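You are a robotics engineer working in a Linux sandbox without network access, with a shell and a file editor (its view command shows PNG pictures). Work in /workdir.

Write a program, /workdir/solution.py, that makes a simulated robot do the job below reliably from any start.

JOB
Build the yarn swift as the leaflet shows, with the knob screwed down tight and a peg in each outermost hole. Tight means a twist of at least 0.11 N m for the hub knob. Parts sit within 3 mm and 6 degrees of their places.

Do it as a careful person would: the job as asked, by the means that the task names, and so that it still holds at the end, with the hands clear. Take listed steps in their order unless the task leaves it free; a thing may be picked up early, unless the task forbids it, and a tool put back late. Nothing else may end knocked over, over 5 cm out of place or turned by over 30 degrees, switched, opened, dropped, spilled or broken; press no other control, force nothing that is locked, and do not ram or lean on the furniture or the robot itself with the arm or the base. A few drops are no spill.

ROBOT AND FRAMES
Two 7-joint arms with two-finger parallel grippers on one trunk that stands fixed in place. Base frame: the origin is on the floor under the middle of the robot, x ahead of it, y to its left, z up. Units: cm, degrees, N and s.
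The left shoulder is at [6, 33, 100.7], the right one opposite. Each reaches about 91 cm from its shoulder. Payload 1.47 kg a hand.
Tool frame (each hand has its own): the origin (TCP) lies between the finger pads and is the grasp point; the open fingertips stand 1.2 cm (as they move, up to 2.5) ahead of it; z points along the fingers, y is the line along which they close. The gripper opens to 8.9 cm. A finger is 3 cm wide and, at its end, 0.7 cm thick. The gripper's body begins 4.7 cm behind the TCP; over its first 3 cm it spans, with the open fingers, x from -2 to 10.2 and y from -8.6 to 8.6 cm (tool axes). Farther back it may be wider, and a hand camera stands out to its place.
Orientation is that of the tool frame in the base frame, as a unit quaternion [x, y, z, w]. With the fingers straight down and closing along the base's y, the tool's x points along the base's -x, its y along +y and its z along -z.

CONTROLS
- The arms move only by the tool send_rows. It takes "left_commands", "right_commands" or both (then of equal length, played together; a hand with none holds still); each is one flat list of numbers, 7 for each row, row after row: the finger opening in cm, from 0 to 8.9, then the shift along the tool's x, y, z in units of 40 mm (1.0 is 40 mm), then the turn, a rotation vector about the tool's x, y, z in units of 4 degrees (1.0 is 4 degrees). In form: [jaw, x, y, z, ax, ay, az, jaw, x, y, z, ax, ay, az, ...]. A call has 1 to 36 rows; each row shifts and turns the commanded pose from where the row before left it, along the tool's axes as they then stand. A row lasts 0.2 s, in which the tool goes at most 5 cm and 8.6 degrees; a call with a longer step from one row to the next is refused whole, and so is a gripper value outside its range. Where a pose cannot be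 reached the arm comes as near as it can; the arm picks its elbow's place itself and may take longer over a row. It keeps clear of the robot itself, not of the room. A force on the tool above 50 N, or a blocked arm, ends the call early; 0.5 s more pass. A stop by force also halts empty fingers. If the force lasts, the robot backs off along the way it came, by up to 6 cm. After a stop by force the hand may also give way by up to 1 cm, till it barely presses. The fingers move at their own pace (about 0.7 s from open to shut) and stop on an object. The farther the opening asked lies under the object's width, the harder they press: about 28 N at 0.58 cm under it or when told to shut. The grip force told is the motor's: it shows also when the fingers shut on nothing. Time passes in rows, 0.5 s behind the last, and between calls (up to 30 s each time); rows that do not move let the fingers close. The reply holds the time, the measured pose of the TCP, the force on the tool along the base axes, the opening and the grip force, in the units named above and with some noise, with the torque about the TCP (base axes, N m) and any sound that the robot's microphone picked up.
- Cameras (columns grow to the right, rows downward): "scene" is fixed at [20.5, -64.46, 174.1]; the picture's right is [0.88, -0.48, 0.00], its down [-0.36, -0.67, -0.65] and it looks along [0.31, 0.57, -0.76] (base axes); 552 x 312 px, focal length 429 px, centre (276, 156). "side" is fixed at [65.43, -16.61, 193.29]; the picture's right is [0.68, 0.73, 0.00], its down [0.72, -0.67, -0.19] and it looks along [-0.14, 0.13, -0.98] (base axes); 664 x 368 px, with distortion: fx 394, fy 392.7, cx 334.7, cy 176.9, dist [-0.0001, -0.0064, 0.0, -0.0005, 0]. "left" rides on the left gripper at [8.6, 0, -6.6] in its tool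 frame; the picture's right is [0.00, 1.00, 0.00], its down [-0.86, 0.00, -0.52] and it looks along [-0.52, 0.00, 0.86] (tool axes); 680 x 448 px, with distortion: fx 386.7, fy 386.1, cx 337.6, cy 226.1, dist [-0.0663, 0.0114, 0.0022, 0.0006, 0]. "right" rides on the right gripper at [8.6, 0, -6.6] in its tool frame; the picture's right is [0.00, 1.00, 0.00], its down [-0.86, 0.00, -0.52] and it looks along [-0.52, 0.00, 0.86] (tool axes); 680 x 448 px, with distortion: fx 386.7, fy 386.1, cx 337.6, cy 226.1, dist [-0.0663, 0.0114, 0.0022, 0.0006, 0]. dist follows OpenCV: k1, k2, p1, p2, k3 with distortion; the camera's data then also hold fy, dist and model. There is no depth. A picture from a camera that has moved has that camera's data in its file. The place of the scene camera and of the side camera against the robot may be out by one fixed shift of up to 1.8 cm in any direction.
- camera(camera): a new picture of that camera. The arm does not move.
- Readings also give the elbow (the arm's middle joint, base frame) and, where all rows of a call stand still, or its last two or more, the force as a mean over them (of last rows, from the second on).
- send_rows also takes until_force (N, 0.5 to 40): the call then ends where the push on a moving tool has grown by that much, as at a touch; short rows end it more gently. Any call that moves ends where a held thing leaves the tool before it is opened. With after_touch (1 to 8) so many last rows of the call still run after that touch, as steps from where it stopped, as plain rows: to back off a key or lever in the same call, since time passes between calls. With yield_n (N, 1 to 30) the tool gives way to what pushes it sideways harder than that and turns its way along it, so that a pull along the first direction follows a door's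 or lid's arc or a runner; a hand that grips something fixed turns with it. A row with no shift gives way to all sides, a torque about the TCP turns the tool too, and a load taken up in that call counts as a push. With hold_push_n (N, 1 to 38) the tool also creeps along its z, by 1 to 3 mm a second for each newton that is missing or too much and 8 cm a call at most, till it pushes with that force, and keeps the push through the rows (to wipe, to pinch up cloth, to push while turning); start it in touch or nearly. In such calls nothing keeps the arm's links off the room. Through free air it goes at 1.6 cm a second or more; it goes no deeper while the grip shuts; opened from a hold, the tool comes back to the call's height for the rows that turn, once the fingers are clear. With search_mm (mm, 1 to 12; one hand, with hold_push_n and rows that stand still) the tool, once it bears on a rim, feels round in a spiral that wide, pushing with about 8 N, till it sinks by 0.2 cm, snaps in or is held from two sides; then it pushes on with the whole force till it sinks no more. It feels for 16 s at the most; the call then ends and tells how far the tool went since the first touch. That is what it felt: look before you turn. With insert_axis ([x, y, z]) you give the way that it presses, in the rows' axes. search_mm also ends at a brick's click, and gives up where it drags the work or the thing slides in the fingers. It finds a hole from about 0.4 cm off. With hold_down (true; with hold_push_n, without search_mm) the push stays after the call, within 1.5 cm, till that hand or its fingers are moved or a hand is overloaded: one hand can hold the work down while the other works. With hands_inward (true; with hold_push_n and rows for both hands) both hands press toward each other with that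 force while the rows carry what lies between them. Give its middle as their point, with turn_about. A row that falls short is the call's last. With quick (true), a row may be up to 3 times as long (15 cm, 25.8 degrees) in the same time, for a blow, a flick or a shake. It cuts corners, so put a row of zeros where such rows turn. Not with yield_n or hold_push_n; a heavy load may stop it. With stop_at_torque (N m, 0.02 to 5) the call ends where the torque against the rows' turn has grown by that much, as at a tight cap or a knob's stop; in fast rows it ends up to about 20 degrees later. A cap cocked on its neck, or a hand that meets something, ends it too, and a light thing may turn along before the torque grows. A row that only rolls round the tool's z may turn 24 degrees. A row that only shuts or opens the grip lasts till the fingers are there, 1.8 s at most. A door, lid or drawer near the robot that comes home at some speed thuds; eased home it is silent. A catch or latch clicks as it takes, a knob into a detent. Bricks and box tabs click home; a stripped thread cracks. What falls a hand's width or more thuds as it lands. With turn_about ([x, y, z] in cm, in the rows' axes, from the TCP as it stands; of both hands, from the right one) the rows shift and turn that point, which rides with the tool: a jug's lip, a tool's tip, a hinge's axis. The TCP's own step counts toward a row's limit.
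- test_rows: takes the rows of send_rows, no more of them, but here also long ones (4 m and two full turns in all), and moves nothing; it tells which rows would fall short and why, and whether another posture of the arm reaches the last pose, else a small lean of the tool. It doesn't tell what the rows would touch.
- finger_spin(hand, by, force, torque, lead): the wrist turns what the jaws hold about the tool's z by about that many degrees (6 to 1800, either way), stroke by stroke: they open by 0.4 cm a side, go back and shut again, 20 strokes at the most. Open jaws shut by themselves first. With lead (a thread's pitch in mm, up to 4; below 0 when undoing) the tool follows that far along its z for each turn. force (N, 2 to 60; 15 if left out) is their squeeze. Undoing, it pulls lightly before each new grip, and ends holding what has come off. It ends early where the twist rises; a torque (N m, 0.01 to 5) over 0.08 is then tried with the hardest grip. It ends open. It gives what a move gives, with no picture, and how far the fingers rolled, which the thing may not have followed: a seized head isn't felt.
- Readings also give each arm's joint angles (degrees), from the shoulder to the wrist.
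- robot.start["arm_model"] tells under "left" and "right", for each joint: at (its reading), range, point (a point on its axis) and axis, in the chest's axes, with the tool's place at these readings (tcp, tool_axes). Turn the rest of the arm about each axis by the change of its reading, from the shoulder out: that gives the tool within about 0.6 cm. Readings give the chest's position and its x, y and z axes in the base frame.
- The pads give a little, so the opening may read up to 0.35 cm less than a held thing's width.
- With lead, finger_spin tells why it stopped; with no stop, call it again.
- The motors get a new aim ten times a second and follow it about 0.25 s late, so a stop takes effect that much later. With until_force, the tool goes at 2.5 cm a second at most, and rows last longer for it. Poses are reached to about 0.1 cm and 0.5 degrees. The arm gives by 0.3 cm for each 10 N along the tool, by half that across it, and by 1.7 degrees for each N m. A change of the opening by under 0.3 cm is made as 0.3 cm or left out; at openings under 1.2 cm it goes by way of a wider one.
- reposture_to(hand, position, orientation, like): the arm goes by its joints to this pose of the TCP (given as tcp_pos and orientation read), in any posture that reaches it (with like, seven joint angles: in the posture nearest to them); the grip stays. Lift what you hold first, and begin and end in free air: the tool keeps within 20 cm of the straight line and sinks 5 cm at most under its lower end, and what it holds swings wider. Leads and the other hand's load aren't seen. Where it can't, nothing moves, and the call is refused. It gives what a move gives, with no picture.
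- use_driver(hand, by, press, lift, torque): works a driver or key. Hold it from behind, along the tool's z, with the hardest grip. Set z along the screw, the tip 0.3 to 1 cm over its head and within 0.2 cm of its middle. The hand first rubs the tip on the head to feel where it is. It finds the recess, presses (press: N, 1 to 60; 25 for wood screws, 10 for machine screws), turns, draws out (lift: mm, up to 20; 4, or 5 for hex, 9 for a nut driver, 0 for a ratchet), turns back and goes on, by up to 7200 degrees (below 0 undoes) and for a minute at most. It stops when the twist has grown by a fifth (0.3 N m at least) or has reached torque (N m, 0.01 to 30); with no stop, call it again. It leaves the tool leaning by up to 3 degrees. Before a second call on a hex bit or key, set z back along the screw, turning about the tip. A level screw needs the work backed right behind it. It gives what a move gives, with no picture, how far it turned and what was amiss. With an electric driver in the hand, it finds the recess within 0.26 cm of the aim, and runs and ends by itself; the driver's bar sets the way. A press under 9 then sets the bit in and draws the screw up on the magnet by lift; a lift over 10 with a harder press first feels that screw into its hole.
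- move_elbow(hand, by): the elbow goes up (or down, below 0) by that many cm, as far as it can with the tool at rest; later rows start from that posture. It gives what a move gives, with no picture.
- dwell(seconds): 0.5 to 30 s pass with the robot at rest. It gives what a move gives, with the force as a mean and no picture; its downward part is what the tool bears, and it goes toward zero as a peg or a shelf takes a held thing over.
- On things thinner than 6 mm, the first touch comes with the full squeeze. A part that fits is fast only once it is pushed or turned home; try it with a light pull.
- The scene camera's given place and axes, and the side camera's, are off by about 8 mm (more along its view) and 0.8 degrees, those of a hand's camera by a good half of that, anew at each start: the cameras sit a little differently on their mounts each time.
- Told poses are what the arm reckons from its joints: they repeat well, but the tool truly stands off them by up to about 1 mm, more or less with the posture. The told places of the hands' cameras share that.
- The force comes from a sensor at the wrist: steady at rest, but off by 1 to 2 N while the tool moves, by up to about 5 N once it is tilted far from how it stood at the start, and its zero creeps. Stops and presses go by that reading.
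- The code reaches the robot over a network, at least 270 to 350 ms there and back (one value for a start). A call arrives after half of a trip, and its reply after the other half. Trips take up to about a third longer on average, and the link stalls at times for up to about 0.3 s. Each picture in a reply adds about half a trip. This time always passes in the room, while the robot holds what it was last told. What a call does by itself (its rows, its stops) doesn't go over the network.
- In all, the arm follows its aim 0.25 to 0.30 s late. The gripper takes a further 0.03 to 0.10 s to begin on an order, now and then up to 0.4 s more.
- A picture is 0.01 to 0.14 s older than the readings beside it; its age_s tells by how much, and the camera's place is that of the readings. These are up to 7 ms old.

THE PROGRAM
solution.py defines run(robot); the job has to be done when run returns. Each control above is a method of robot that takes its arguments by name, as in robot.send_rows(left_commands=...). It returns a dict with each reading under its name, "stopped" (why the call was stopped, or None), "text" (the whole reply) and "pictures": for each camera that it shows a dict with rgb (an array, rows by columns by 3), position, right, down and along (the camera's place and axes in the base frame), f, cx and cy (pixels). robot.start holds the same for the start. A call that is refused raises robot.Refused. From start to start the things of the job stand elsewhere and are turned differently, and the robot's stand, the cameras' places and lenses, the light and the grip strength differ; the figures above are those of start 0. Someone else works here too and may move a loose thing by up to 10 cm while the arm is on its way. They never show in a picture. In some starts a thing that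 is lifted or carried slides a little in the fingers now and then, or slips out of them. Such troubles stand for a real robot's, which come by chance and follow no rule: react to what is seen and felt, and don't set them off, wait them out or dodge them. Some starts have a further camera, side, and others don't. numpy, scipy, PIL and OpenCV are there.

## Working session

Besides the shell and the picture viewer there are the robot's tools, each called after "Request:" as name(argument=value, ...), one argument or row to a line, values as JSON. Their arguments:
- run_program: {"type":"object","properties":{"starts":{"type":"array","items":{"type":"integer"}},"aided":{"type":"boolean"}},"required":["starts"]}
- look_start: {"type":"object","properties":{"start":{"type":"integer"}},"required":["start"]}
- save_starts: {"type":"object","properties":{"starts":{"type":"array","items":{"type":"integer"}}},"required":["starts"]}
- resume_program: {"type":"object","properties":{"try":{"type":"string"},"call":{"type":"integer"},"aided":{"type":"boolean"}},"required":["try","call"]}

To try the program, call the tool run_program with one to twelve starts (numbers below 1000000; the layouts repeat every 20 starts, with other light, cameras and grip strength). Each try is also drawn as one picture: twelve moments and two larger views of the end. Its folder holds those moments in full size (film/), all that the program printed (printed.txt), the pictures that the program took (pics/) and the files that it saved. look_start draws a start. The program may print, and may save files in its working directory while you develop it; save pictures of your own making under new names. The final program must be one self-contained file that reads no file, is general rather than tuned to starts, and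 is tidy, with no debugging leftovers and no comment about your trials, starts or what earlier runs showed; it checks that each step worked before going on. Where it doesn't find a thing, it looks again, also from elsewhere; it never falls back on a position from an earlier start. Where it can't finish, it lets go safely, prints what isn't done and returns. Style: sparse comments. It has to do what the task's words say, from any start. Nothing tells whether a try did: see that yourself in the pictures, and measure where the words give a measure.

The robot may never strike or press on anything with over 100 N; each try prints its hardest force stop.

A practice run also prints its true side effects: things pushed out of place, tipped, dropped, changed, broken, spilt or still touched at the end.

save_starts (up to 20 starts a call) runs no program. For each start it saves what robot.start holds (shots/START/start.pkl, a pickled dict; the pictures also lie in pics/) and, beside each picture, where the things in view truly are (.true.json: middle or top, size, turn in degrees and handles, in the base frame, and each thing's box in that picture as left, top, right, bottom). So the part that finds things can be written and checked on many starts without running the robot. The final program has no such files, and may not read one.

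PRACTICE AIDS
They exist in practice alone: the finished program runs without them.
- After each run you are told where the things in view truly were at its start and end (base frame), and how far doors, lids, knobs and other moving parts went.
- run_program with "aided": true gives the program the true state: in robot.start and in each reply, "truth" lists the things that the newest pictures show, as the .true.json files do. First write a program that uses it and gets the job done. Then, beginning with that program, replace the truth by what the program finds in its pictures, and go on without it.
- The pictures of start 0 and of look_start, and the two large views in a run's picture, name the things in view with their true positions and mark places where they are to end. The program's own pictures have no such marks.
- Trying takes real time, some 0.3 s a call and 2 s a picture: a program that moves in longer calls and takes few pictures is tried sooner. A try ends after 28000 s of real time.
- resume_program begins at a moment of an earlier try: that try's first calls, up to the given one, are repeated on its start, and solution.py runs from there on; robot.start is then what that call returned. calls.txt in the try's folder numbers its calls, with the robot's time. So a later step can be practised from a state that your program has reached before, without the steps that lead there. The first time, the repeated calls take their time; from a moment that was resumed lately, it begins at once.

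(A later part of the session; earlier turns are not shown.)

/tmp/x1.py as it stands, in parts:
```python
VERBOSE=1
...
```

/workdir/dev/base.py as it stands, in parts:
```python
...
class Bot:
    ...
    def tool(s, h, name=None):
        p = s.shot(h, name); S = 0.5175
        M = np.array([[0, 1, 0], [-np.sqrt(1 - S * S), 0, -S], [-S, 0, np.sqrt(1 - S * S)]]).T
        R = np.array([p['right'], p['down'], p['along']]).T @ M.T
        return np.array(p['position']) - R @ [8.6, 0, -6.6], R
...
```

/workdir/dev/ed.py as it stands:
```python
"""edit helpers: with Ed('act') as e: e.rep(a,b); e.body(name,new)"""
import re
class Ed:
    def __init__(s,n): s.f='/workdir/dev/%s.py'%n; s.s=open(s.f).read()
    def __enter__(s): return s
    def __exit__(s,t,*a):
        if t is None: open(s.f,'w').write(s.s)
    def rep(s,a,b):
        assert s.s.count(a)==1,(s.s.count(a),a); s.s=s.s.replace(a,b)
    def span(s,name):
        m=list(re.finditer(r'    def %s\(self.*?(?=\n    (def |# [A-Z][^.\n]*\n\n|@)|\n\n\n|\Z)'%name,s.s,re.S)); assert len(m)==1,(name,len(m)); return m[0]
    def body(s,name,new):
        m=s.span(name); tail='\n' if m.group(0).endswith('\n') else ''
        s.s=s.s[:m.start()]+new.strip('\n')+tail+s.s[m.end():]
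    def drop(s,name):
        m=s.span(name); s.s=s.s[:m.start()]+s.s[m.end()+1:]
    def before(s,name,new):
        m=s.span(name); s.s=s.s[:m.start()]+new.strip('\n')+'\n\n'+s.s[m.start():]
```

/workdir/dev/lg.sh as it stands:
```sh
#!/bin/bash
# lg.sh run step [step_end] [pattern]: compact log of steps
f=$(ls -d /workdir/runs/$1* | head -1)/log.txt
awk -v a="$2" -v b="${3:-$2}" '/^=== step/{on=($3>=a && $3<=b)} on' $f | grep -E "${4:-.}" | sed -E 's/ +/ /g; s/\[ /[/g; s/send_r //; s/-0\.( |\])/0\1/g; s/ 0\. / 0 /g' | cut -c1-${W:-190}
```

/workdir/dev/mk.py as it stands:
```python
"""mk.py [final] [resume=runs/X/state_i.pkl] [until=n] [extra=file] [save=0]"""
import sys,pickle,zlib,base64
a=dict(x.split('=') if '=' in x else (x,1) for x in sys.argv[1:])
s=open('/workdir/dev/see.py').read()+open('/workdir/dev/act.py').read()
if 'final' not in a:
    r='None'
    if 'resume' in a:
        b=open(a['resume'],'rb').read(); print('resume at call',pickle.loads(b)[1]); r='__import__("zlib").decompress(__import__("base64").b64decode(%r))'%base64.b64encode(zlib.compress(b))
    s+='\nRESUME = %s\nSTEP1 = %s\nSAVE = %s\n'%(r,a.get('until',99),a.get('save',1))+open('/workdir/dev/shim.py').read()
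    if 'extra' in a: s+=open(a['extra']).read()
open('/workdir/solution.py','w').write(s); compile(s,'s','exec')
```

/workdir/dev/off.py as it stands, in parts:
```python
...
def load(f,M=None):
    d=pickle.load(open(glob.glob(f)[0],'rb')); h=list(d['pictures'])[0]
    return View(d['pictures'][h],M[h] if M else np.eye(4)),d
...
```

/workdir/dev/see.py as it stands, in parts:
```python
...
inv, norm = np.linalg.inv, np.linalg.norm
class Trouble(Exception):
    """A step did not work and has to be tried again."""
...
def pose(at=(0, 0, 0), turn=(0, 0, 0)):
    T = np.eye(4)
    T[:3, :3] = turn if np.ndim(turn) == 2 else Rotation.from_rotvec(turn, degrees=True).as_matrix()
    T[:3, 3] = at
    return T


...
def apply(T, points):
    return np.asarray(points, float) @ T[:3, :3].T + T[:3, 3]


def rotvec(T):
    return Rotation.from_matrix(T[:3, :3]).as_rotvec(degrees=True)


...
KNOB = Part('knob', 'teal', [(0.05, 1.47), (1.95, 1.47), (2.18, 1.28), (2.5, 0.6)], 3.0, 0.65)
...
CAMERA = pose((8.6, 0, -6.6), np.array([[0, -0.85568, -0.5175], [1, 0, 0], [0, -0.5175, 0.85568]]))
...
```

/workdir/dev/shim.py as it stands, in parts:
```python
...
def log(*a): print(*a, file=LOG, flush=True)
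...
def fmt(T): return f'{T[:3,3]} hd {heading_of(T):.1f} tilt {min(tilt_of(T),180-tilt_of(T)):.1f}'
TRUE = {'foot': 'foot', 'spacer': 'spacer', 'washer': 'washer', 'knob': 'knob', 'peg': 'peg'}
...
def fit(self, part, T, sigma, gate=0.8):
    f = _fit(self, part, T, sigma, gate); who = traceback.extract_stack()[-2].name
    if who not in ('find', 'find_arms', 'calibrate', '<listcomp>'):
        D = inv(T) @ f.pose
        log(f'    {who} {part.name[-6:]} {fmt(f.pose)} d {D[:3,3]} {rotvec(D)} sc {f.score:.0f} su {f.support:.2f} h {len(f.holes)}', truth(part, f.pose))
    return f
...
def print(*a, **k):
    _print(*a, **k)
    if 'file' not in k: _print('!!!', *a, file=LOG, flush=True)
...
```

Request:
resume_program(
  try="013_start2",
  call=58,
  aided=true,
)

```text
start 2: the program ran to its end; ended at 271 s after 77 calls; force stops 0; side effects: none; picture: runs/015_start2/film.png
truly, at the start (base frame, cm): swift foot middle [34.2, 3.3, 79.5], turned -32.0 degrees; hub spacer middle [54.2, 2.7, 76.4], turned -136.0 degrees; slip washer middle [35.8, -30.3, 76.3], turned 90.0 degrees; swift arm middle [46.2, 17.8, 76.2], turned 175.0 degrees; swift arm middle [45.4, 35.8, 76.2], turned -180.0 degrees; skein peg middle [45.2, -22.2, 80.1], turned 90.0 degrees; skein peg middle [53.2, -22.1, 80.1], turned 90.0 degrees; skein peg middle [45.3, -30.2, 80.1], turned 90.0 degrees; skein peg middle [53.3, -30.1, 80.1], turned 90.0 degrees; hub knob middle [36.2, -15.6, 76.5], turned -53.0 degrees; swift project board middle [45.1, 2.8, 75.4], turned -90.0 degrees; yarn swift leaflet middle [81.0, -2.5, 87.3], turned -88.0 degrees
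truly, at the end (base frame, cm): swift foot middle [38.1, 4.0, 79.5], turned -37.0 degrees; hub spacer middle [38.1, 3.9, 79.0], turned -126.0 degrees; slip washer middle [38.1, 4.0, 80.3], turned 73.0 degrees; swift arm middle [38.1, 4.0, 81.4], turned 145.0 degrees; swift arm middle [38.1, 3.9, 81.4], turned 55.0 degrees; skein peg middle [45.2, -22.2, 80.1], turned 90.0 degrees; skein peg middle [53.2, -22.1, 80.1], turned 90.0 degrees; skein peg middle [45.3, -30.2, 80.1], turned 90.0 degrees; skein peg middle [53.3, -30.1, 80.1], turned 90.0 degrees; hub knob middle [36.2, -15.6, 76.5], turned -53.0 degrees
calls 135 clock 271 real 236
```

```bash
cd /workdir && W=330 dev/lg.sh 015 1 4 | grep -E -A1 'STOP|===|!!!|felt|search' | grep -v '^--' | cut -c1-330; grep -c . runs/015_start2/log.txt
```

```text
=== step 1 put on the spacer at call 59
 #60 118s l n=7 [54.2, 2.92, 86.97] F [0.0, 0.1, 0.1] open 6.21 j [-6, 32, 46, 100, -27, 59, -91] 
 #73 139s l n=36 [38.26, 3.85, 85.26] F [0.2, 0.4, -0.1] open 4.4 j [-14, 6, 56, 134, -7, 44, -82] STOP stopped in row 15 (left hand): FORCE; the com
clock: 147.1
 #74 147s l n=6 [38.18, 3.91, 80.8] F [0.0, 0.6, 0.7] open 4.4 j [-9, 14, 51, 135, -18, 38, -74] STOP stopped in row 6 (left hand): it sank and bears again, or is held from two sides; the commanded pose is now the measured one
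 #75 148s l n=1 [38.19, 3.9, 80.8] F [0.2, 0.1, 0.0] open 5.57 j [-9, 14, 51, 135, -18, 38, -74] 
=== step 2 put on the washer at call 77
 #78 156s l n=20 [38.1, 66.1, 107.34] F [0.1, -0.1, 0.3] open 5.57 j [-62, -4, 16, 104, 1, 80, -26] 
 #92 187s r n=28 [38.31, 3.89, 82.58] F [-0.2, -0.2, 1.0] open 3.87 j [68, 16, -20, 123, 8, 42, -97] STOP stopped in row 28 (right hand): FORCE; the co
 #93 188s r n=1 [38.3, 3.89, 82.58] F [-0.1, 0.1, 0.1] open 5.41 j [68, 16, -20, 123, 8, 42, -97] 
=== step 3 put on the arm with the notch up at call 95
 #96 196s r n=22 [37.95, -66.04, 107.4] F [0.1, 0.1, -0.3] open 5.41 j [16, -8, -58, 104, -7, 81, -20] 
 #110 220s l n=25 [35.14, 5.98, 85.19] F [-0.3, 0.3, -0.5] open 2.8 j [-32, -12, 75, 141, 16, 44, -4] STOP stopped in row 15 (left hand): FORCE; the com
clock: 225.4
 #111 225s l n=6 [34.95, 6.15, 83.28] F [0.2, -0.1, 0.5] open 2.8 j [-34, -8, 78, 144, 14, 37, -2] STOP stopped in row 6 (left hand): it sank and bears again, or is held from two sides; the commanded pose is now the measured one
 #112 227s l n=1 [34.96, 6.15, 83.28] F [0.3, 0.0, 0.1] open 4.03 j [-34, -8, 78, 144, 14, 37, -2] 
=== step 4 put on the arm with the notch down at call 114
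 #115 232s l n=10 [41.61, 35.99, 87.0] F [0.4, 0.1, 0.1] open 4.64 j [-43, -16, 38, 148, 14, 46, -15] 
 #130 258s l n=26 [40.28, 6.93, 84.25] F [-0.2, 0.9, 0.6] open 2.8 j [-11, 5, 48, 135, -6, 41, -83] STOP stopped in row 23 (left hand): FORCE; the com
clock: 262.5
 #131 262s l n=6 [40.21, 6.92, 83.28] F [0.1, 0.4, 0.9] open 2.8 j [-10, 7, 47, 136, -8, 40, -81] STOP stopped in row 6 (left hand): it sank and bears again, or is held from two sides; the commanded pose is now the measured one
 #132 264s l n=1 [40.21, 6.92, 83.28] F [0.4, 0.1, 0.2] open 4.03 j [-10, 7, 47, 136, -8, 40, -81] 
!!! calls 135 clock 271 real 236
189
```

```bash
cd /workdir && df -h . | tail -1; du -sh runs/013_start2 runs/013_start2/pics; grep -m1 -A25 '^clock' runs/015_start2/log.txt | cut -c1-200 | head -24; cat > /tmp/p3.py <<'EOF'
import sys; sys.path.insert(0,'/workdir/dev')
from ed import Ed
with Ed('see') as e:
    e.rep('''tried again."""
''','''tried again."""


class Stuck(Exception):
    """The job cannot be finished."""
''')
with Ed('act') as e:
    e.rep("raise Trouble('the ' + ' and the '.join(missing)","raise Stuck('the ' + ' and the '.join(missing)")
    e.rep("free = view.fit(part, expected, (1, 0.3, 1, swing, 8, 0.3), 1.0)","free = view.fit(part, expected, (1, 0.3, 1, swing, 0.5 if part is KNOB else 8, 0.3), 1.0)")
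with Ed('shim') as e:
    e.rep("if 'search_mm' in kw and VERBOSE: log(out['text'][:700])","if out.get('sound') or out.get('sounds') or 'thud' in out['text'] or 'crack' in out['text']: log('!!! SOUND', [l[:100] for l in out['text'].splitlines() if 'sound' in l or 'thud' in l or 'crack' in l])")
    e.rep("print(traceback.format_exc()[-600:])","log('!!!', traceback.format_exc()[-600:]); print(traceback.format_exc().splitlines()[-1])")
    e.rep("log(f'#{SPY.n} look {self.side[0]} in {fr.name}', fmt(v.tool))","""log(f'#{SPY.n} look {self.side[0]} in {fr.name}', fmt(v.tool))
    if self.part and SPY.seen:
        c = [t for t in SPY.seen if TRUE.get(self.part.name, 'swift arm') in t['name']]
        if c:
            t = min(c, key=lambda t: norm(t['centre'] - v.tool[:3, 3])); log('    HELD', self.part.name[-6:], apply(inv(v.tool), t['centre']), 'tilt', t['tilt'])""")
EOF
python /tmp/p3.py; python dev/mk.py
```

```text
/dev/vda        252G  2.2G   79G   3% /
88M	runs/013_start2
clock: 147.1
left_tcp_pos: [38.18, 3.91, 80.8]
left_orientation: [-0.424, 0.906, 0.002, 0.001]
left_force: [0.0, 0.6, 0.7]
left_mean force: [0.16, 0.34, 0.72]
left_wrist_torque: [-0.01, 0.01, 0.0]
left_opening: 4.4
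left_grasp_force: 28.0
left_joint angles: [-9.0, 14.0, 50.7, 135.2, -18.3, 37.5, -74.2]
left_elbow: [16.79, 30.59, 128.29]
right_tcp_pos: [31.84, -56.09, 109.16]
right_orientation: [0.94, -0.342, 0.0, -0.003]
right_force: [0.0, 0.0, -0.1]
right_mean force: [-0.08, 0.06, -0.13]
right_wrist_torque: [0.0, -0.01, 0.0]
right_opening: 3.47
right_grasp_force: 0.0
right_joint angles: [-12.7, -27.8, -22.0, 120.6, -9.7, 85.6, 8.4]
right_elbow: [-3.6, -32.91, 128.91]
left joints allow a turn
  #74 147s send_r l n=6 [38.18, 3.91, 80.8] F [0.0, 0.6, 0.7] open 4.4 j [-9, 14, 51, 135, -18, 38, -74]  STOP stopped in row 6 (left hand): it sank and bears again, or is held from two sides; the com
  #75 148s send_r l n=1 [38.19, 3.9, 80.8] F [0.2, 0.1, 0.0] open 5.57 j [-9, 14, 51, 135, -18, 38, -74]  
  #76 150s send_r l n=4 [38.18, 3.88, 89.77] F [0.3, 0.2, -0.1] open 5.57 j [-15, -3, 57, 131, 3, 51, -90]  
#77 look l in fit_part [38.11  3.79 89.8 ] hd -129.9 tilt 0.1
```

Request:
run_program(
  starts=[0,1,3,4,5,6],
  aided=true,
)

```text
start 0: the program ran to its end; ended at 678 s after 270 calls; force stops 0; side effects: none; picture: runs/016_start0/film.png
truly, at the start (base frame, cm): swift foot middle [57.8, 19.4, 79.5], turned -76.0 degrees; hub spacer middle [63.2, -34.9, 76.4], turned -149.0 degrees; slip washer middle [47.0, -27.0, 76.3], turned 90.0 degrees; swift arm middle [57.0, 31.0, 76.2], turned -180.0 degrees; swift arm middle [57.0, 39.0, 76.2], turned -180.0 degrees; skein peg middle [56.5, -19.0, 80.1], turned 90.0 degrees; skein peg middle [64.5, -19.0, 80.1], turned 90.0 degrees; skein peg middle [56.5, -27.0, 80.1], turned 90.0 degrees; skein peg middle [64.5, -27.0, 80.1], turned 90.0 degrees; hub knob middle [42.0, -19.0, 76.5], turned 88.0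 degrees; swift project board middle [56.5, 6.0, 75.4], turned -90.0 degrees
truly, at the end (base frame, cm): swift foot middle [48.0, 2.1, 79.5], turned -95.0 degrees; hub spacer middle [48.1, 2.2, 79.0], turned -109.0 degrees; slip washer middle [48.0, 2.1, 80.3], turned 69.0 degrees; swift arm middle [48.1, 2.2, 81.4], turned -109.0 degrees; swift arm middle [48.1, 2.2, 81.4], turned 161.0 degrees; skein peg middle [53.0, 16.9, 85.5], turned -136.0 degrees; skein peg middle [62.7, -3.0, 85.5], turned 147.0 degrees; skein peg middle [33.4, 7.3, 85.5], turned 151.0 degrees; skein peg middle [43.1, -12.5, 85.5], turned 66.0 degrees; hub knob middle [48.0, 2.1, 83.7], turned -20.0 degrees
calls 270 clock 678 real 933

start 1: the program ran to its end; ended at 683 s after 268 calls; force stops 0; side effects: none; picture: runs/016_start1/film.png
truly, at the start (base frame, cm): swift foot middle [40.1, 9.8, 79.5], turned -134.0 degrees; hub spacer middle [43.8, -20.9, 76.4], turned 132.0 degrees; slip washer middle [35.9, -13.0, 76.3], turned 90.0 degrees; swift arm middle [43.7, 42.0, 76.2], turned -1.0 degrees; swift arm middle [45.8, 53.0, 76.2], turned -180.0 degrees; skein peg middle [45.3, -5.0, 80.1], turned 90.0 degrees; skein peg middle [53.3, -5.0, 80.1], turned 90.0 degrees; skein peg middle [45.4, -13.0, 80.1], turned 90.0 degrees; skein peg middle [53.4, -13.0, 80.1], turned 90.0 degrees; hub knob middle [49.4, 30.9, 76.5], turned -163.0 degrees; swift project board middle [45.3, 20.0, 75.4], turned -90.0 degrees
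truly, at the end (base frame, cm): swift foot middle [36.8, 14.2, 79.5], turned -134.0 degrees; hub spacer middle [36.9, 14.2, 79.0], turned 168.0 degrees; slip washer middle [36.8, 14.3, 80.3], turned 168.0 degrees; swift arm middle [36.8, 14.2, 81.4], turned 75.0 degrees; swift arm middle [36.8, 14.2, 81.4], turned -14.0 degrees; skein peg middle [40.9, 29.2, 85.5], turned -161.0 degrees; skein peg middle [21.8, 17.9, 85.5], turned -33.0 degrees; skein peg middle [51.9, 10.5, 85.5], turned 140.0 degrees; skein peg middle [32.8, -0.8, 85.5], turned 50.0 degrees; hub knob middle [36.8, 14.2, 83.7], turned -40.0 degrees
calls 268 clock 683 real 938

start 3: the program ran to its end; ended at 717 s after 291 calls; force stops 0; side effects: none; picture: runs/016_start3/film.png
truly, at the start (base frame, cm): swift foot middle [47.7, 14.0, 79.5], turned 9.0 degrees; hub spacer middle [28.3, 19.2, 76.4], turned 84.0 degrees; slip washer middle [31.9, -20.4, 76.3], turned 91.0 degrees; swift arm middle [41.2, 37.8, 76.2], turned -179.0 degrees; swift arm middle [41.1, 45.8, 76.2], turned -179.0 degrees; skein peg middle [41.3, -12.2, 80.1], turned 91.0 degrees; skein peg middle [49.3, -12.1, 80.1], turned 91.0 degrees; skein peg middle [41.4, -20.2, 80.1], turned 91.0 degrees; skein peg middle [49.4, -20.1, 80.1], turned 91.0 degrees; hub knob middle [23.3, -4.3, 76.5], turned 74.0 degrees; swift project board middle [41.0, 12.8, 75.4], turned -89.0 degrees; yarn swift leaflet middle [74.8, 5.8, 87.3], turned -92.0 degrees
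truly, at the end (base frame, cm): swift foot middle [38.9, 10.1, 79.5], turned -3.0 degrees; hub spacer middle [38.9, 10.2, 79.0], turned 66.0 degrees; slip washer middle [38.9, 10.2, 80.3], turned 130.0 degrees; swift arm middle [38.8, 10.1, 81.4], turned -167.0 degrees; swift arm middle [38.8, 10.1, 81.4], turned 104.0 degrees; skein peg middle [42.6, -5.0, 85.5], turned 74.0 degrees; skein peg middle [53.9, 13.6, 85.5], turned -177.0 degrees; skein peg middle [23.7, 6.5, 85.5], turned 172.0 degrees; skein peg middle [35.0, 25.1, 85.5], turned 88.0 degrees; hub knob middle [38.9, 10.1, 83.7], turned -1.0 degrees
trouble: the fingers did not close on the arm with the notch up
calls 291 clock 716 real 990

start 4: the program ran to its end; ended at 666 s after 260 calls; force stops 0; side effects: none; picture: runs/016_start4/film.png
truly, at the start (base frame, cm): swift foot middle [45.0, 20.5, 79.5], turned -20.0 degrees; hub spacer middle [66.6, 5.5, 76.4], turned -97.0 degrees; slip washer middle [41.6, -20.0, 76.3], turned 90.0 degrees; swift arm middle [51.1, 38.1, 76.2], turned -180.0 degrees; swift arm middle [51.1, 46.1, 76.2], turned -180.0 degrees; skein peg middle [51.0, -11.9, 80.1], turned 90.0 degrees; skein peg middle [59.0, -11.8, 80.1], turned 90.0 degrees; skein peg middle [51.1, -19.9, 80.1], turned 90.0 degrees; skein peg middle [59.1, -19.8, 80.1], turned 90.0 degrees; hub knob middle [65.2, -11.1, 76.5], turned 142.0 degrees; swift project board middle [50.8, 13.1, 75.4], turned -90.0 degrees; yarn swift leaflet middle [86.1, 3.9, 87.3], turned -83.0 degrees
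truly, at the end (base frame, cm): swift foot middle [44.1, 7.7, 79.5], turned -35.0 degrees; hub spacer middle [44.0, 7.8, 79.0], turned -48.0 degrees; swift arm middle [44.0, 7.7, 81.4], turned 105.0 degrees; swift arm middle [44.0, 7.7, 81.4], turned 13.0 degrees; skein peg middle [47.9, -7.3, 85.5], turned 81.0 degrees; skein peg middle [28.9, 4.1, 85.5], turned -4.0 degrees; skein peg middle [59.2, 11.2, 85.5], turned -180.0 degrees; skein peg middle [40.2, 22.7, 85.5], turned 89.0 degrees; hub knob middle [44.1, 7.7, 83.7], turned 11.0 degrees
calls 260 clock 666 real 932

start 5: the program ran to its end; ended at 701 s after 296 calls; force stops 0; side effects: none; picture: runs/016_start5/film.png
truly, at the start (base frame, cm): swift foot middle [29.6, 10.3, 79.5], turned 95.0 degrees; hub spacer middle [31.4, -7.9, 76.4], turned -174.0 degrees; slip washer middle [31.9, -30.4, 76.3], turned 90.0 degrees; swift arm middle [38.7, 26.2, 76.2], turned 13.0 degrees; swift arm middle [41.7, 35.6, 76.2], turned -180.0 degrees; skein peg middle [41.3, -22.4, 80.1], turned 90.0 degrees; skein peg middle [49.3, -22.4, 80.1], turned 90.0 degrees; skein peg middle [41.4, -30.4, 80.1], turned 90.0 degrees; skein peg middle [49.4, -30.4, 80.1], turned 90.0 degrees; hub knob middle [46.6, -37.0, 76.5], turned -55.0 degrees; swift project board middle [41.3, 2.6, 75.4], turned -90.0 degrees; yarn swift leaflet middle [76.2, -5.3, 87.3], turned -82.0 degrees
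truly, at the end (base frame, cm): swift foot middle [34.2, 10.3, 79.5], turned 86.0 degrees; hub spacer middle [34.2, 10.4, 79.0], turned -145.0 degrees; slip washer middle [34.2, 10.4, 80.3], turned 76.0 degrees; swift arm middle [34.2, 10.4, 81.4], turned 69.0 degrees; swift arm middle [34.2, 10.4, 81.4], turned 158.0 degrees; skein peg middle [48.6, 4.6, 85.5], turned 144.0 degrees; skein peg middle [39.8, 24.8, 85.5], turned -118.0 degrees; skein peg middle [19.8, 16.1, 85.5], turned 152.0 degrees; skein peg middle [28.7, -4.1, 85.5], turned 65.0 degrees; hub knob middle [34.2, 10.3, 83.7], turned 12.0 degrees
calls 296 clock 701 real 973

start 6: the program ran to its end; ended at 632 s after 258 calls; force stops 0; side effects: none; picture: runs/016_start6/film.png
truly, at the start (base frame, cm): swift foot middle [52.4, -4.9, 79.5], turned -87.0 degrees; hub spacer middle [50.5, -37.4, 76.4], turned -102.0 degrees; slip washer middle [41.6, -32.3, 76.3], turned 90.0 degrees; swift arm middle [51.7, 25.7, 76.2], turned 180.0 degrees; swift arm middle [51.7, 33.7, 76.2], turned 180.0 degrees; skein peg middle [51.1, -24.3, 80.1], turned 90.0 degrees; skein peg middle [59.1, -24.3, 80.1], turned 90.0 degrees; skein peg middle [51.1, -32.3, 80.1], turned 90.0 degrees; skein peg middle [59.1, -32.3, 80.1], turned 90.0 degrees; hub knob middle [38.8, 9.5, 76.5], turned -130.0 degrees; swift project board middle [51.1, 0.7, 75.4], turned -90.0 degrees
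truly, at the end (base frame, cm): swift foot middle [47.4, -1.6, 79.5], turned -82.0 degrees; hub spacer middle [47.5, -1.7, 79.0], turned -58.0 degrees; slip washer middle [47.4, -1.7, 80.3], turned 169.0 degrees; swift arm middle [47.5, -1.6, 81.4], turned 129.0 degrees; swift arm middle [47.5, -1.6, 81.4], turned 40.0 degrees; skein peg middle [35.7, -11.7, 85.5], turned 30.0 degrees; skein peg middle [57.3, -13.6, 85.5], turned 119.0 degrees; skein peg middle [59.3, 8.4, 85.5], turned 40.0 degrees; skein peg middle [37.7, 10.4, 85.5], turned 128.0 degrees; hub knob middle [47.4, -1.6, 83.7], turned -30.0 degrees
calls 258 clock 632 real 869
```

```bash
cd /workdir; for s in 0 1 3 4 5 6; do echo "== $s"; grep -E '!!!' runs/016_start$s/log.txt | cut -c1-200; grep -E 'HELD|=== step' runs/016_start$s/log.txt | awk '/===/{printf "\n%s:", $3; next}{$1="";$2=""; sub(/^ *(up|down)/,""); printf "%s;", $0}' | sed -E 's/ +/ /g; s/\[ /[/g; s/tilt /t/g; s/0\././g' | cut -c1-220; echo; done
```

```text
== 0
!!! calls 270 clock 678 real 933

0:
1: [-.14 -.13 1.79] t0; [-.07 -.11 1.84] t0; [-.01 -.21 1.79] t0;
2: [.31 .16 1.64] t0; [.44 .17 1.58] t0; [.46 .21 1.59] t1;
3: [3.63 -.06 1.95] t0; [3.61 -.04 1.96] t0; [3.64 -.05 2.02] t0;
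4: [3.45 -.05 1.96] t180; [3.55 -. 2.04] t180; [3.59 .06 2.03] t180;
5: [-. -.2 1.86] t0; [.03 -.09 1.85] t0; [-. -.15 1.84] t0; [.03 -.1 1.87] t0; [.01 -.14 1.85] t0;
6: [.01 -.09 5.19] t0; [.04 . 5.22] t0; [.08 -.02 5.2 ] t1; [.05 .01 5.2 ] t0; [.06 .03 5.16] t0; [.1 -. 5.17] t0;
7: [.03 -.15 5.15] t0; [-.11 -.18 5.24] t0; [-.02 -.14 5.18] t0; [-.13 -.11 5.19] t0;
8: [.09 -.09 5.28] t0; [.07 -.17 5.2 ] t1; [-.01 -.1 5.29] t0; [.01 -.1 5.29] t0; [.07 -.08 5.2 ] t0; [.07 -.13 5.25] t0; [-. -.17 5.3 ] t0;
9: [-.07 -.11 5.27] t1; [-.07 -.2 5.28] t0; [-.09 -.14 5.3 ] t0; [-.11 -.16 5.22] t0; [-.11 -.16 5.21] t0; [-.06 -.15 5.25] t0;

== 1
!!! calls 268 clock 683 real 938

0:
1: [.1 .15 1.79] t0; [-.04 .11 1.79] t0; [-.05 .11 1.87] t0;
2: [.22 -.01 1.79] t0; [.18 .01 1.8 ] t0; [.16 .04 1.78] t0;
3: [3.76 .05 1.94] t0; [3.73 .02 1.95] t0; [3.69 .03 1.97] t0;
4: [3.8 .09 2.02] t180; [3.74 .04 2.09] t180; [3.74 .02 2.07] t179; [3.69 .07 2.03] t180;
5: [-.06 .05 1.91] t0; [.05 .04 1.86] t0; [. .02 1.95] t0; [.06 .08 1.93] t0;
6: [-.27 -.02 5.25] t0; [-.26 .1 5.15] t0; [-.26 .08 5.12] t0; [-.25 .08 5.24] t0;
7: [-.29 .04 5.29] t0; [-.29 -.12 5.3 ] t1; [-.23 -.1 5.27] t1; [-.25 -.04 5.32] t0; [-.22 -.09 5.29] t0; [-.23 -.02 5.37] t0; [-.25 -.02 5.33] t0;
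8: [-.22 -.01 5.39] t0; [-.21 .06 5.33] t0; [-.15 .12 5.27] t0; [-.15 .11 5.34] t0;
9: [-.38 .09 5.31] t0; [-.25 .15 5.32] t0; [-.27 .14 5.36] t0; [-.28 .14 5.32] t0; [-.25 .21 5.33] t0; [-.29 .16 5.33] t0; [-.28 .15 5.29] t0;

== 3
!!! trouble: the fingers did not close on the arm with the notch up
!!! calls 291 clock 716 real 990

0:
1: [.16 .09 1.79] t0; [.22 -.02 1.8 ] t0; [.2 .02 1.8 ] t0;
2: [.25 -.06 1.66] t0; [.22 -.08 1.67] t0; [.18 -.01 1.73] t0;
3: [3.67 .07 1.83] t0; [3.64 .06 1.79] t0; [3.63 .06 1.87] t0;
4: [3.62 .01 1.85] t180; [3.69 -.03 1.88] t180; [3.66 .01 1.95] t180;
5: [.06 -.04 1.85] t0; [.01 .01 1.83] t0; [.04 -.06 1.9 ] t0; [.05 .05 1.81] t0;
6: [.08 -.18 5.28] t0; [-.05 -.19 5.29] t0; [-.07 -.19 5.3 ] t1; [-.04 -.27 5.24] t1; [-.02 -.26 5.21] t0; [-.01 -.2 5.26] t0;
7: [.14 -.12 5.28] t0; [.14 -.01 5.32] t0; [.17 -.09 5.31] t0; [.14 .02 5.32] t0; [.14 -.03 5.36] t0; [.2 -.04 5.3 ] t0; [.18 -.01 5.31] t0;
8: [.05 -.16 5.28] t0; [.08 -.12 5.26] t0; [.14 -.1 5.36] t0; [.12 -.12 5.3 ] t0; [.15 -.09 5.31] t0; [.11 -.11 5.29] t0; [.11 -.17 5.29] t0; [.11 -.14 5.35] t0; [.09 -.08 5.31] t0; [.1 -.05 5.33] t0;
9: [.13 -.1 5.26] t0; [.12 -.16 5.23] t1; [.06 -.19 5.31] t0; [.05 -.11 5.25] t0; [.09 -.1 5.23] t0;

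== 4
!!! calls 260 clock 666 real 932

0:
1: [.09 -.1 1.69] t0; [.05 -.02 1.72] t0; [.1 -.04 1.68] t0;
2: [.2 .15 1.76] t0; [.28 .07 1.78] t0; [.29 .09 1.75] t1; [.31 .1 1.79] t1;
3: [3.68 .01 1.88] t0; [3.67 .09 1.95] t1; [3.67 .05 1.84] t1; [3.66 .12 1.9 ] t1;
4: [3.61 .08 1.88] t180; [3.7 -.03 1.89] t180; [3.68 . 1.87] t180;
5: [.03 -.09 2.02] t0; [.14 -.12 1.92] t0; [.07 -.12 1.98] t0;
6: [-.06 -.05 5.32] t1; [-.05 -.07 5.26] t0; [-.03 .04 5.31] t1; [-.02 -.04 5.25] t1;
7: [.02 -.11 5.41] t1; [-.06 -.07 5.37] t0; [-.06 -.03 5.39] t0; [-.06 -.06 5.41] t0; [-.03 -.07 5.42] t0;
8: [-.04 -.11 5.14] t1; [.01 .03 5.2 ] t0; [.05 .06 5.17] t0; [.02 .08 5.2 ] t0;
9: [-.08 -.18 5.4 ] t0; [. -.41 5.39] t4; [.01 -.4 5.3 ] t1; [-.02 -.37 5.27] t1;

== 5
!!! calls 296 clock 701 real 973

0:
1: [.05 -.07 1.37] t0; [.07 -.1 1.42] t0; [.09 -.04 1.37] t1;
2: [.45 .12 1.67] t0; [.43 .1 1.63] t0; [.41 .03 1.61] t0;
3: [3.6 .1 1.5] t0; [3.66 .1 1.56] t0; [3.65 .09 1.51] t0;
4: [3.68 .02 1.64] t180; [3.75 -.06 1.62] t180; [3.68 -.07 1.6 ] t180; [3.74 .03 1.59] t180;
5: [.1 -.04 1.54] t0; [.22 -.2 1.6 ] t1; [.23 -.15 1.59] t0;
6: [-.15 -.15 5.28] t0; [-.29 -.12 5.34] t0; [-.19 -.14 5.34] t0; [-.24 -.09 5.29] t0; [-.2 -.15 5.36] t0; [-.23 -.16 5.34] t0; [-.2 -.09 5.3 ] t0; [-.2 -.15 5.29] t0; [-.23 -.15 5.31] t0; [-.21 -.16 5.32] t0; [-.21 -.07
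7: [-.1 -.26 5.28] t1; [.11 -.16 5.31] t0; [.04 -.12 5.31] t0; [.08 -.16 5.32] t0;
8: [-.19 -.12 5.24] t0; [-.2 -.07 5.23] t0; [-.23 -.09 5.25] t0; [-.2 -.14 5.31] t0; [-.19 -.18 5.3 ] t0; [-.25 -.14 5.31] t0;
9: [-.22 -.08 5.16] t1; [-.28 -.04 5.25] t0; [-.24 -.06 5.21] t0; [-.25 -.03 5.17] t0; [-.17 -.05 5.25] t0; [-.23 -.1 5.21] t0; [-.27 -.1 5.28] t0; [-.27 -.06 5.2 ] t1; [-.28 -.11 5.21] t0; [-.21 -.07 5.19] t0; [-.23 -.0

== 6
!!! calls 258 clock 632 real 869

0:
1: [-.3 .01 1.66] t1; [-.24 -.14 1.6 ] t0; [-.24 -.12 1.61] t0; [-.29 -.15 1.58] t1;
2: [.16 .18 1.52] t0; [.05 -.14 1.48] t0; [.09 -.08 1.52] t0; [.13 -.14 1.56] t0;
3: [3.53 .02 1.9 ] t0; [3.56 -.01 1.93] t0; [3.63 .04 1.97] t0; [3.53 -.01 1.93] t0;
4: [3.53 .07 1.9 ] t180; [3.64 .01 1.92] t179; [3.63 .09 1.92] t180;
5: [-.05 -.08 1.91] t0; [-.02 -.06 1.97] t0; [-.1 -.06 1.97] t0;
6: [-.08 -.31 5.25] t1; [-.23 -.27 5.19] t0; [-.19 -.31 5.22] t0; [-.21 -.32 5.16] t0; [-.17 -.26 5.16] t0; [-.16 -.28 5.26] t0;
7: [.01 -.34 5.2 ] t1; [.21 -.14 5.16] t0; [.23 -.11 5.21] t0; [.18 -.13 5.22] t0;
8: [.03 -.32 5.22] t1; [-.25 -.34 5.14] t0; [-.24 -.23 5.19] t0; [-.17 -.29 5.12] t0; [-.22 -.24 5.17] t0; [-.22 -.27 5.12] t0; [-.23 -.29 5.15] t0; [-.19 -.3 5.11] t0; [-.23 -.26 5.19] t0;
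9: [.01 -.3 5.03] t0; [.07 -.26 5.05] t0; [.07 -.26 5.1 ] t0; [.07 -.27 5.09] t0;
```

```bash
cd /workdir && W=175 dev/lg.sh 016_start3 3 3 | head -22; echo; for s in 0 1 3 4 5 6; do grep 'calib \[' runs/016_start$s/log.txt | awk 'NR%2==0' | cut -c1-100; done; W=175 dev/lg.sh 016_start5 0 1 | tail -42 | head -27
```

```text
=== step 3 put on the arm with the notch up at call 98
 #99 223s l n=17 [37.45, 37.7, 87.87] F [-0.4, 0.3, 0.7] open 4.56 j [-136, 35, 128, 153, -33, 56, 19] 
#100 look l in pick [37.55 37.68 87.85] hd 1.1 tilt 0.2
 refit tch up [41.17 37.8 75.24] hd 1.0 tilt 0.0 d [0.11 0.02 -0.78] [0 -0.01 -0.19] sc 753 su 0.30 h 4 true [41.2, 37.8] z 75.3 yaw -179.0 tilt 0
 refit tch up [41.18 37.8 75.27] hd 0.9 tilt 0.0 d [0.02 0 -0.02] [0 -0.03 -0.07] sc 757 su 0.30 h 4 true [41.2, 37.8] z 75.3 yaw -179.0 tilt 0
 #101 225s l n=2 [37.49, 37.79, 87.16] F [0.2, -0.1, 0.7] open 4.56 j [-136, 34, 128, 153, -34, 54, 19] 
#102 look l in pick [37.56 37.78 87.14] hd 1.0 tilt 0.5
 refit tch up [41.16 37.81 75.24] hd 0.9 tilt 0.0 d [-0.02 0.01 -0.04] [0 -0.01 -0.03] sc 776 su 0.29 h 4 true [41.2, 37.8] z 75.3 yaw -179.0 tilt 0
 refit tch up [41.18 37.81 75.27] hd 0.9 tilt 0.0 d [0.02 0 -0.02] [0 -0.05 -0.01] sc 780 su 0.29 h 4 true [41.2, 37.8] z 75.3 yaw -179.0 tilt 0
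 #103 227s l n=3 [37.53, 37.69, 81.62] F [-0.2, 0.3, 0.8] open 4.56 j [-130, 24, 117, 157, -34, 40, 17] 
 #104 230s l n=12 [37.49, 37.69, 78.14] F [0.1, 0.0, 0.5] open 4.56 j [-121, 15, 106, 158, -30, 29, 14] 
 #105 232s l n=1 [37.48, 37.69, 78.13] F [-0.1, 0.1, 0.7] open 0.0 j [-121, 15, 106, 158, -30, 29, 14] 
 #106 234s l n=1 [37.48, 37.69, 78.13] F [-0.2, -0.1, 0.7] open 4.59 j [-121, 15, 106, 158, -30, 29, 14] 
!!! trouble: the fingers did not close on the arm with the notch up
 #107 235s l n=4 [37.55, 37.69, 86.14] F [-0.3, 0.1, 0.7] open 4.59 j [-135, 33, 125, 154, -34, 52, 18] 
 #108 238s l n=7 [39.97, 40.52, 111.36] F [1.1, 0.8, 0.1] open 4.59 j [-144, 58, 149, 137, -33, 71, 16] 
#109 look l in survey [40.05 40.54 111.35] hd 0.3 tilt 25.9
 #110 240s l n=7 [39.94, 16.51, 111.21] F [1.2, 0.7, 0.2] open 4.59 j [-119, 40, 161, 133, -32, 69, 52] 
#111 look l in survey [40.03 16.52 111.21] hd -0.2 tilt 25.8
 #112 244s l n=13 [37.89, 66.08, 107.31] F [-0.5, 0.3, 0.4] open 4.59 j [-124, 47, 110, 100, -44, 97, 8] 
 #113 248s r n=17 [40.09, 4.82, 111.26] F [-0.3, 0.0, 0.1] open 5.47 j [28, -7, 27, 107, -19, 66, 61] 
#114 look r in survey [40.11 4.59 111.28] hd -0.3 tilt 25.9

    calib [-0.35 -0.29  0.43  0.9  -0.36  0.33 47.98  1.94] std 0.021
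    calib [-0.37  0.27 -0.54 -0.29  0.5   0.21 48.06  2.07] std 0.025
    calib [-0.16  0.09 -0.39  0.04 -0.02  0.52 37.   14.28] std 0.017
    calib [ 0.16  0.04  0.42  0.23 -0.03  0.34 36.9  14.19] std 0.020
    calib [-0.2   0.19  0.73  0.01  0.09  0.22 38.82  9.98] std 0.020
    calib [ 0.26 -0.07  0.79  0.18 -0.2   0.31 38.87 10.24] std 0.018
    calib [-0.1   0.41 -0.58  0.06  0.24 -0.19 44.07  7.66] std 0.015
    calib [-0.05  0.42 -1.01  0.02 -0.43 -0.19 44.12  7.85] std 0.019
    calib [-0.17 -0.1  -0.33  0.02  0.21  0.24 34.22 10.24] std 0.013
    calib [ 0.15 -0.06 -1.26 -0.18  0.31 -0.6  34.16 10.54] std 0.027
    calib [ 0.09 -0.18 -0.43  0.19  0.12  0.43 47.44 -1.94] std 0.016
    calib [ 0.12  0.01  0.25 -0.24  0.03  0.34 47.49 -1.69] std 0.021
 #61 130s l n=9 [33.67, 11.22, 96.49] F [0.0, 0.3, -0.1] open 8.87 j [7, -26, 28, 139, 13, 64, -72] 
#62 look l in calibrate [33.7 11.47 96.04] hd -98.9 tilt 0.0
 refit foot [34.46 11.12 73.87] hd 0.0 tilt 0.1 d [0.96 -0.27 -0.25] [0. 0 0.] sc 446 su 0.87 h 0 true [34.2, 10.4] z 75.3 yaw 90.0 tilt 0
 #63 133s l n=9 [34.42, 10.85, 87.22] F [-0.1, 0.1, 0.0] open 8.87 j [17, -14, 21, 147, 7, 46, -126] 
#64 look l in calibrate [34.65 10.98 86.84] hd -158.7 tilt 0.0
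 refit foot [34.86 10.54 73.88] hd 0.0 tilt 0.0 d [0.4 -0.57 0.01] [-0.01 0.02 0 ] sc 533 su 0.77 h 0 true [34.2, 10.4] z 75.3 yaw 90.0 tilt 0
 #65 135s l n=4 [34.63, 10.43, 80.86] F [-0.2, 0.1, -0.1] open 3.47 j [16, -3, 22, 150, 2, 33, -123] 
#66 look l in calibrate [34.86 10.55 80.47] hd -159.2 tilt 0.0
 #67 138s l n=31 [34.62, 10.42, 80.39] F [-0.7, 0.0, 1.2] open 3.47 j [16, -2, 22, 150, 2, 32, -122] STOP stopped in row 7 (left hand): FORCE; the comm
 #68 140s l n=4 [34.6, 10.43, 88.3] F [-0.1, 0.1, -0.2] open 3.47 j [18, -14, 20, 146, 7, 48, -126] 
 calib [0.14 -0.05 -1.27 -0.17 0.34 -0.6 34.16 10.54] std 0.026
 calib [0.15 -0.06 -1.26 -0.18 0.31 -0.6 34.16 10.54] std 0.027
=== step 1 put on the spacer at call 68
 #69 143s l n=8 [31.35, -8.26, 87.37] F [-0.1, 0.0, -0.2] open 6.19 j [28, 11, 32, 122, -8, 49, -101] 
#70 look l in pick [31.57 -8.12 86.95] hd -164.9 tilt 0.0
 refit spacer [31.45 -7.8 74.98] hd -165.0 tilt 0.0 d [-0.07 -0.28 -0.12] [0 0.01 0 ] sc 268 su 0.94 h 1 true [31.4, -7.9] z 75.3 yaw -174.0 tilt 0
 refit spacer [31.45 -7.8 74.97] hd -165.0 tilt 0.0 d [-0.01 0 0 ] [0 0.01 0 ] sc 268 su 0.94 h 1 true [31.4, -7.9] z 75.3 yaw -174.0 tilt 0
 #71 144s l n=2 [31.22, -7.93, 83.25] F [0.0, 0.1, -0.1] open 6.19 j [28, 15, 31, 124, -11, 43, -98] 
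#72 look l in pick [31.45 -7.84 82.84] hd -164.9 tilt 0.0
 refit spacer [31.47 -7.84 74.97] hd -165.0 tilt 0.0 d [-0.01 0.05 0.01] [0 0.01 0 ] sc 318 su 0.94 h 1 true [31.4, -7.9] z 75.3 yaw -174.0 tilt 0
 refit spacer [31.48 -7.85 74.96] hd -165.0 tilt 0.0 d [-0.01 0.01 0 ] [-0.01 0 0 ] sc 319 su 0.95 h 1 true [31.4, -7.9] z 75.3 yaw -174.0 tilt 0
 #73 146s l n=2 [31.23, -7.97, 81.7] F [-0.2, 0.1, 0.0] open 6.19 j [29, 17, 30, 125, -13, 41, -97] 
 #74 150s l n=12 [31.26, -7.96, 78.23] F [-0.1, 0.1, -0.1] open 6.19 j [30, 22, 28, 125, -17, 36, -94] 
 #75 151s l n=1 [31.26, -7.95, 78.23] F [0.1, 0.1, 0.2] open 4.32 j [30, 22, 28, 125, -17, 36, -94] 
 #76 153s l n=5 [31.21, -7.91, 81.21] F [-0.2, 0.1, -0.2] open 4.32 j [29, 18, 30, 125, -14, 40, -97] 
#77 look l in pick [31.44 -7.82 80.77] hd -164.9 tilt 0.0
 HELD spacer [0.05 -0.07 1.37] tilt 0
```

```bash
cd /workdir && W=175 dev/lg.sh 016_start4 9 9 | tail -27; grep -h 'finger' runs/016_start*/log.txt | grep STOP | sed -E 's/.*\{/{/' | cut -c1-220
```

```text
#250 look r in pick [59.11 -19.94 88.5 ] hd 15.0 tilt 0.2
 HELD peg [-0.08 -0.18 5.4 ] tilt 0
 in_hand peg [59.19 -19.89 78.5 ] hd 15.0 tilt 0.1 d [0.05 0.06 -0.02] [0.1 -0.01 0 ] sc 232 su 0.64 h 0 true [59.0, -19.8] z 78.3 yaw 90.0 tilt 0
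 in_hand peg [59.1 -19.89 78.25] hd 15.0 tilt 1.4 d [-0.04 0.09 -0.27] [0.29 -1.34 0 ] sc 247 su 0.68 h 0 true [59.0, -19.8] z 78.3 yaw 90.0 tilt 0
 #251 647s r n=23 [40.35, 22.7, 94.37] F [-0.4, -0.4, -0.4] open 2.05 j [76, 43, -31, 63, 21, 78, 35] 
#252 look r in align [40.39 22.62 94.39] hd 13.8 tilt 0.1
 HELD peg [0. -0.41 5.39] tilt 4
 in_hand peg [40.26 23.15 84.37] hd 13.8 tilt 3.2 d [-0.08 0.52 -0.01] [3.29 0.04 0 ] sc 223 su 0.61 h 0 true [40.3, 23.0] z 84.2 yaw 88.0 tilt 4
 in_hand peg [40.23 23.14 84.31] hd 13.8 tilt 3.2 d [-0.11 0.52 -0.07] [3.27 -0.16 0 ] sc 225 su 0.62 h 0 true [40.3, 23.0] z 84.2 yaw 88.0 tilt 4
 see_arm h down [43.9 7.53 80.54] hd 103.7 tilt 0.2 d [-0.03 0.14 0.03] [-0.17 -0.03 -0.02] sc 673 su 0.48 h 3 true [44.0, 7.7] z 80.4 yaw 104.0 tilt 0
 #253 649s r n=2 [40.18, 22.74, 93.21] F [0.0, -0.4, -0.3] open 2.05 j [76, 46, -31, 60, 20, 81, 36] 
#254 look r in align [40.22 22.6 93.22] hd 13.7 tilt 3.3
 HELD peg [0.01 -0.4 5.3 ] tilt 1
 in_hand peg [40.18 22.62 83.17] hd 13.7 tilt 0.3 d [-0.01 0.03 -0.01] [0.22 0.02 0 ] sc 237 su 0.65 h 0 true [40.2, 22.7] z 83.1 yaw 88.0 tilt 1
 in_hand peg [40.17 22.62 83.14] hd 13.7 tilt 0.3 d [-0.02 0.03 -0.04] [0.26 -0.16 0 ] sc 238 su 0.66 h 0 true [40.2, 22.7] z 83.1 yaw 88.0 tilt 1
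 see_arm h down [43.89 7.53 80.56] hd 103.7 tilt 0.1 d [-0.02 0.15 0.04] [-0.09 0.02 0.03] sc 691 su 0.50 h 3 true [44.0, 7.7] z 80.4 yaw 104.0 tilt 0
 #255 656s r n=28 [40.18, 22.65, 91.0] F [-0.1, 0.1, -0.4] open 2.05 j [77, 46, -30, 64, 20, 77, 36] 
#256 look r in fit_peg [40.24 22.54 90.99] hd 13.7 tilt 3.2
 HELD peg [-0.02 -0.37 5.27] tilt 1
 in_hand peg [40.2 22.58 80.94] hd 13.7 tilt 0.6 d [0. 0.02 -0.01] [0.19 -0.05 0 ] sc 209 su 0.58 h 0 true [40.2, 22.6] z 80.9 yaw 88.0 tilt 1
 in_hand peg [40.17 22.57 80.76] hd 13.7 tilt 1.4 d [-0.03 0.01 -0.19] [0.28 -1.36 0 ] sc 231 su 0.64 h 0 true [40.2, 22.6] z 80.9 yaw 88.0 tilt 1
 see_arm h down [43.92 7.54 80.55] hd 104.2 tilt 0.2 d [-0.02 0.12 0.03] [-0.17 0.12 0.47] sc 641 su 0.44 h 2 true [44.0, 7.7] z 80.5 yaw 105.0 tilt 0
 #257 658s r n=1 [40.3, 22.6, 91.01] F [-0.1, -0.4, -0.4] open 3.33 j [77, 46, -30, 64, 20, 77, 36] 
 #258 660s r n=5 [40.25, 22.59, 96.0] F [-0.1, -0.4, -0.3] open 3.33 j [75, 46, -30, 56, 19, 85, 37] 
#259 look r in fit_peg [40.29 22.48 96. ] hd 13.8 tilt 3.2
 #260 666s r n=21 [37.6, -65.93, 107.34] F [-0.2, -0.3, -0.4] open 3.33 j [57, -50, -68, 101, -46, 100, 10] 
!!! calls 260 clock 666 real 932
{'fingers rolled': 309.0, 'strokes': 4} STOP the twist at the wrist rose to the torque asked for
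{'fingers rolled': 310.0, 'strokes': 4} STOP the twist at the wrist rose to the torque asked for
{'fingers rolled': 362.0, 'strokes': 5} STOP the twist at the wrist rose to the torque asked for
{'fingers rolled': 315.0, 'strokes': 4} STOP the twist at the wrist rose to the torque asked for
{'fingers rolled': 258.0, 'strokes': 5} STOP the twist at the wrist rose to the torque asked for
{'fingers rolled': 310.0, 'strokes': 4} STOP the twist at the wrist rose to the torque asked for
```

```bash
cd /workdir && cat > /tmp/t10.py <<'EOF'
import sys; sys.path.insert(0,'/workdir/dev')
from off import *
for s in range(20):
    d=pickle.load(open(f'/workdir/shots/{s}/start.pkl','rb')); o=[]
    for h in('left','right'):
        p=d['pictures'][h]; told=pose(p['position'],Rotation.from_matrix(np.array([p[k] for k in('right','down','along')]).T).as_matrix())
        R=pose(d[h+'_tcp_pos'],Rotation.from_quat(d[h+'_orientation']).as_matrix())
        D=inv(R)@told@inv(CAMERA); o+=[D[:3,3],rotvec(D),round(p['f'])]
    print(s,*o)
EOF
python /tmp/t10.py; W=175 dev/lg.sh 016_start3 3 3 | grep -A4 '^board' | tail -2; W=175 dev/lg.sh 016_start3 3 3 | grep refit | tail -1;  W=175 dev/lg.sh 016_start3 3 3 | grep 'look l in pick'
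```

```text
0 [-0.01  0.01 -0.01] [-0.03 -0.03  0.09] 387 [ 0.14 -0.14 -0.01] [-0.08 -0.03  0.05] 387
1 [ 0.06 -0.03  0.01] [ 0.04  0.   -0.04] 387 [ 0.01  0.15 -0.  ] [ 0.08 -0.03 -0.02] 387
2 [ 0.05 -0.05 -0.02] [ 0.11 -0.08  0.13] 387 [ 0.07  0.08 -0.02] [0.18 0.01 0.1 ] 387
3 [0.02 0.06 0.02] [-0.03 -0.01 -0.03] 387 [ 0.08 -0.15 -0.01] [-0.03 -0.06 -0.1 ] 387
4 [0.   0.02 0.02] [-0.    0.03 -0.04] 387 [ 0.06 -0.09 -0.04] [-0.03  0.04 -0.05] 387
5 [-0.24  0.04  0.41] [ 0.08  0.08 -0.04] 387 [ 0.   -0.16 -0.02] [ 0.02  0.02 -0.05] 387
6 [-0.01  0.02  0.02] [ 0.07 -0.05  0.07] 387 [ 0.01 -0.17 -0.02] [0.02 0.01 0.09] 387
7 [ 0.01  0.06 -0.03] [ 0.07  0.03 -0.08] 387 [ 0.05 -0.08  0.02] [ 0.04  0.07 -0.1 ] 387
8 [ 0.08 -0.01  0.  ] [-0.07  0.09 -0.06] 387 [-0.02  0.11 -0.  ] [-0.04  0.05 -0.06] 387
9 [ 0.08 -0.06  0.02] [-0.04  0.02  0.08] 387 [ 0.04  0.11 -0.01] [-0.03  0.06  0.09] 387
10 [ 0.02 -0.03  0.06] [0.   0.01 0.1 ] 387 [ 0.03  0.1  -0.01] [ 0.04  0.   -0.03] 387
11 [0.02 0.01 0.01] [0.04 0.05 0.1 ] 387 [-0.03 -0.11  0.16] [-0.02  0.01  0.12] 387
12 [-0.    0.06  0.  ] [ 0.05 -0.01 -0.02] 387 [ 0.   -0.17  0.  ] [ 0.04 -0.05 -0.02] 387
13 [0.04 0.04 0.01] [ 0.01 -0.07  0.01] 387 [-0.05 -0.08 -0.01] [ 0.03 -0.03  0.  ] 387
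14 [0.01 0.05 0.03] [0.02 0.07 0.05] 387 [-0.06 -0.15  0.03] [0.03 0.08 0.09] 387
15 [0.01 0.01 0.  ] [0.11 0.13 0.04] 387 [ 0.08 -0.16 -0.01] [ 0.09 -0.03  0.02] 387
16 [ 0.05 -0.06 -0.01] [ 0.03 -0.03 -0.03] 387 [ 0.15  0.02 -0.03] [ 0.07  0.01 -0.04] 387
17 [0.03 0.01 0.02] [ 0.08  0.13 -0.08] 387 [ 0.12 -0.19 -0.02] [ 0.06  0.16 -0.05] 387
18 [ 0.02 -0.02 -0.02] [ 0.02 -0.06  0.05] 387 [ 0.13 -0.09 -0.03] [ 0.01 -0.02 -0.02] 387
19 [ 0.07 -0.06  0.02] [-0.08  0.08  0.06] 387 [ 0.16  0.07 -0.01] [ 0.02  0.03 -0.01] 387
 washer []
 arm with the notch up ['[40.37 30.69 75.32] hd -178.6 tilt 0.0']
 refit tch up [40.27 30.77 75.28] hd 2.0 tilt 0.0 d [0.01 0 -0.01] [0 -0.03 -0.01] sc 783 su 0.29 h 4 true [40.3, 30.7] z 75.3 yaw -178.0 tilt 0
#100 look l in pick [37.55 37.68 87.85] hd 1.1 tilt 0.2
#102 look l in pick [37.56 37.78 87.14] hd 1.0 tilt 0.5
#119 look l in pick [36.68 30.63 87.03] hd 1.2 tilt 0.0
#121 look l in pick [36.69 30.63 87.07] hd 2.0 tilt 0.0
#126 look l in pick [36.63 30.74 81.04] hd 2.0 tilt 0.0
```

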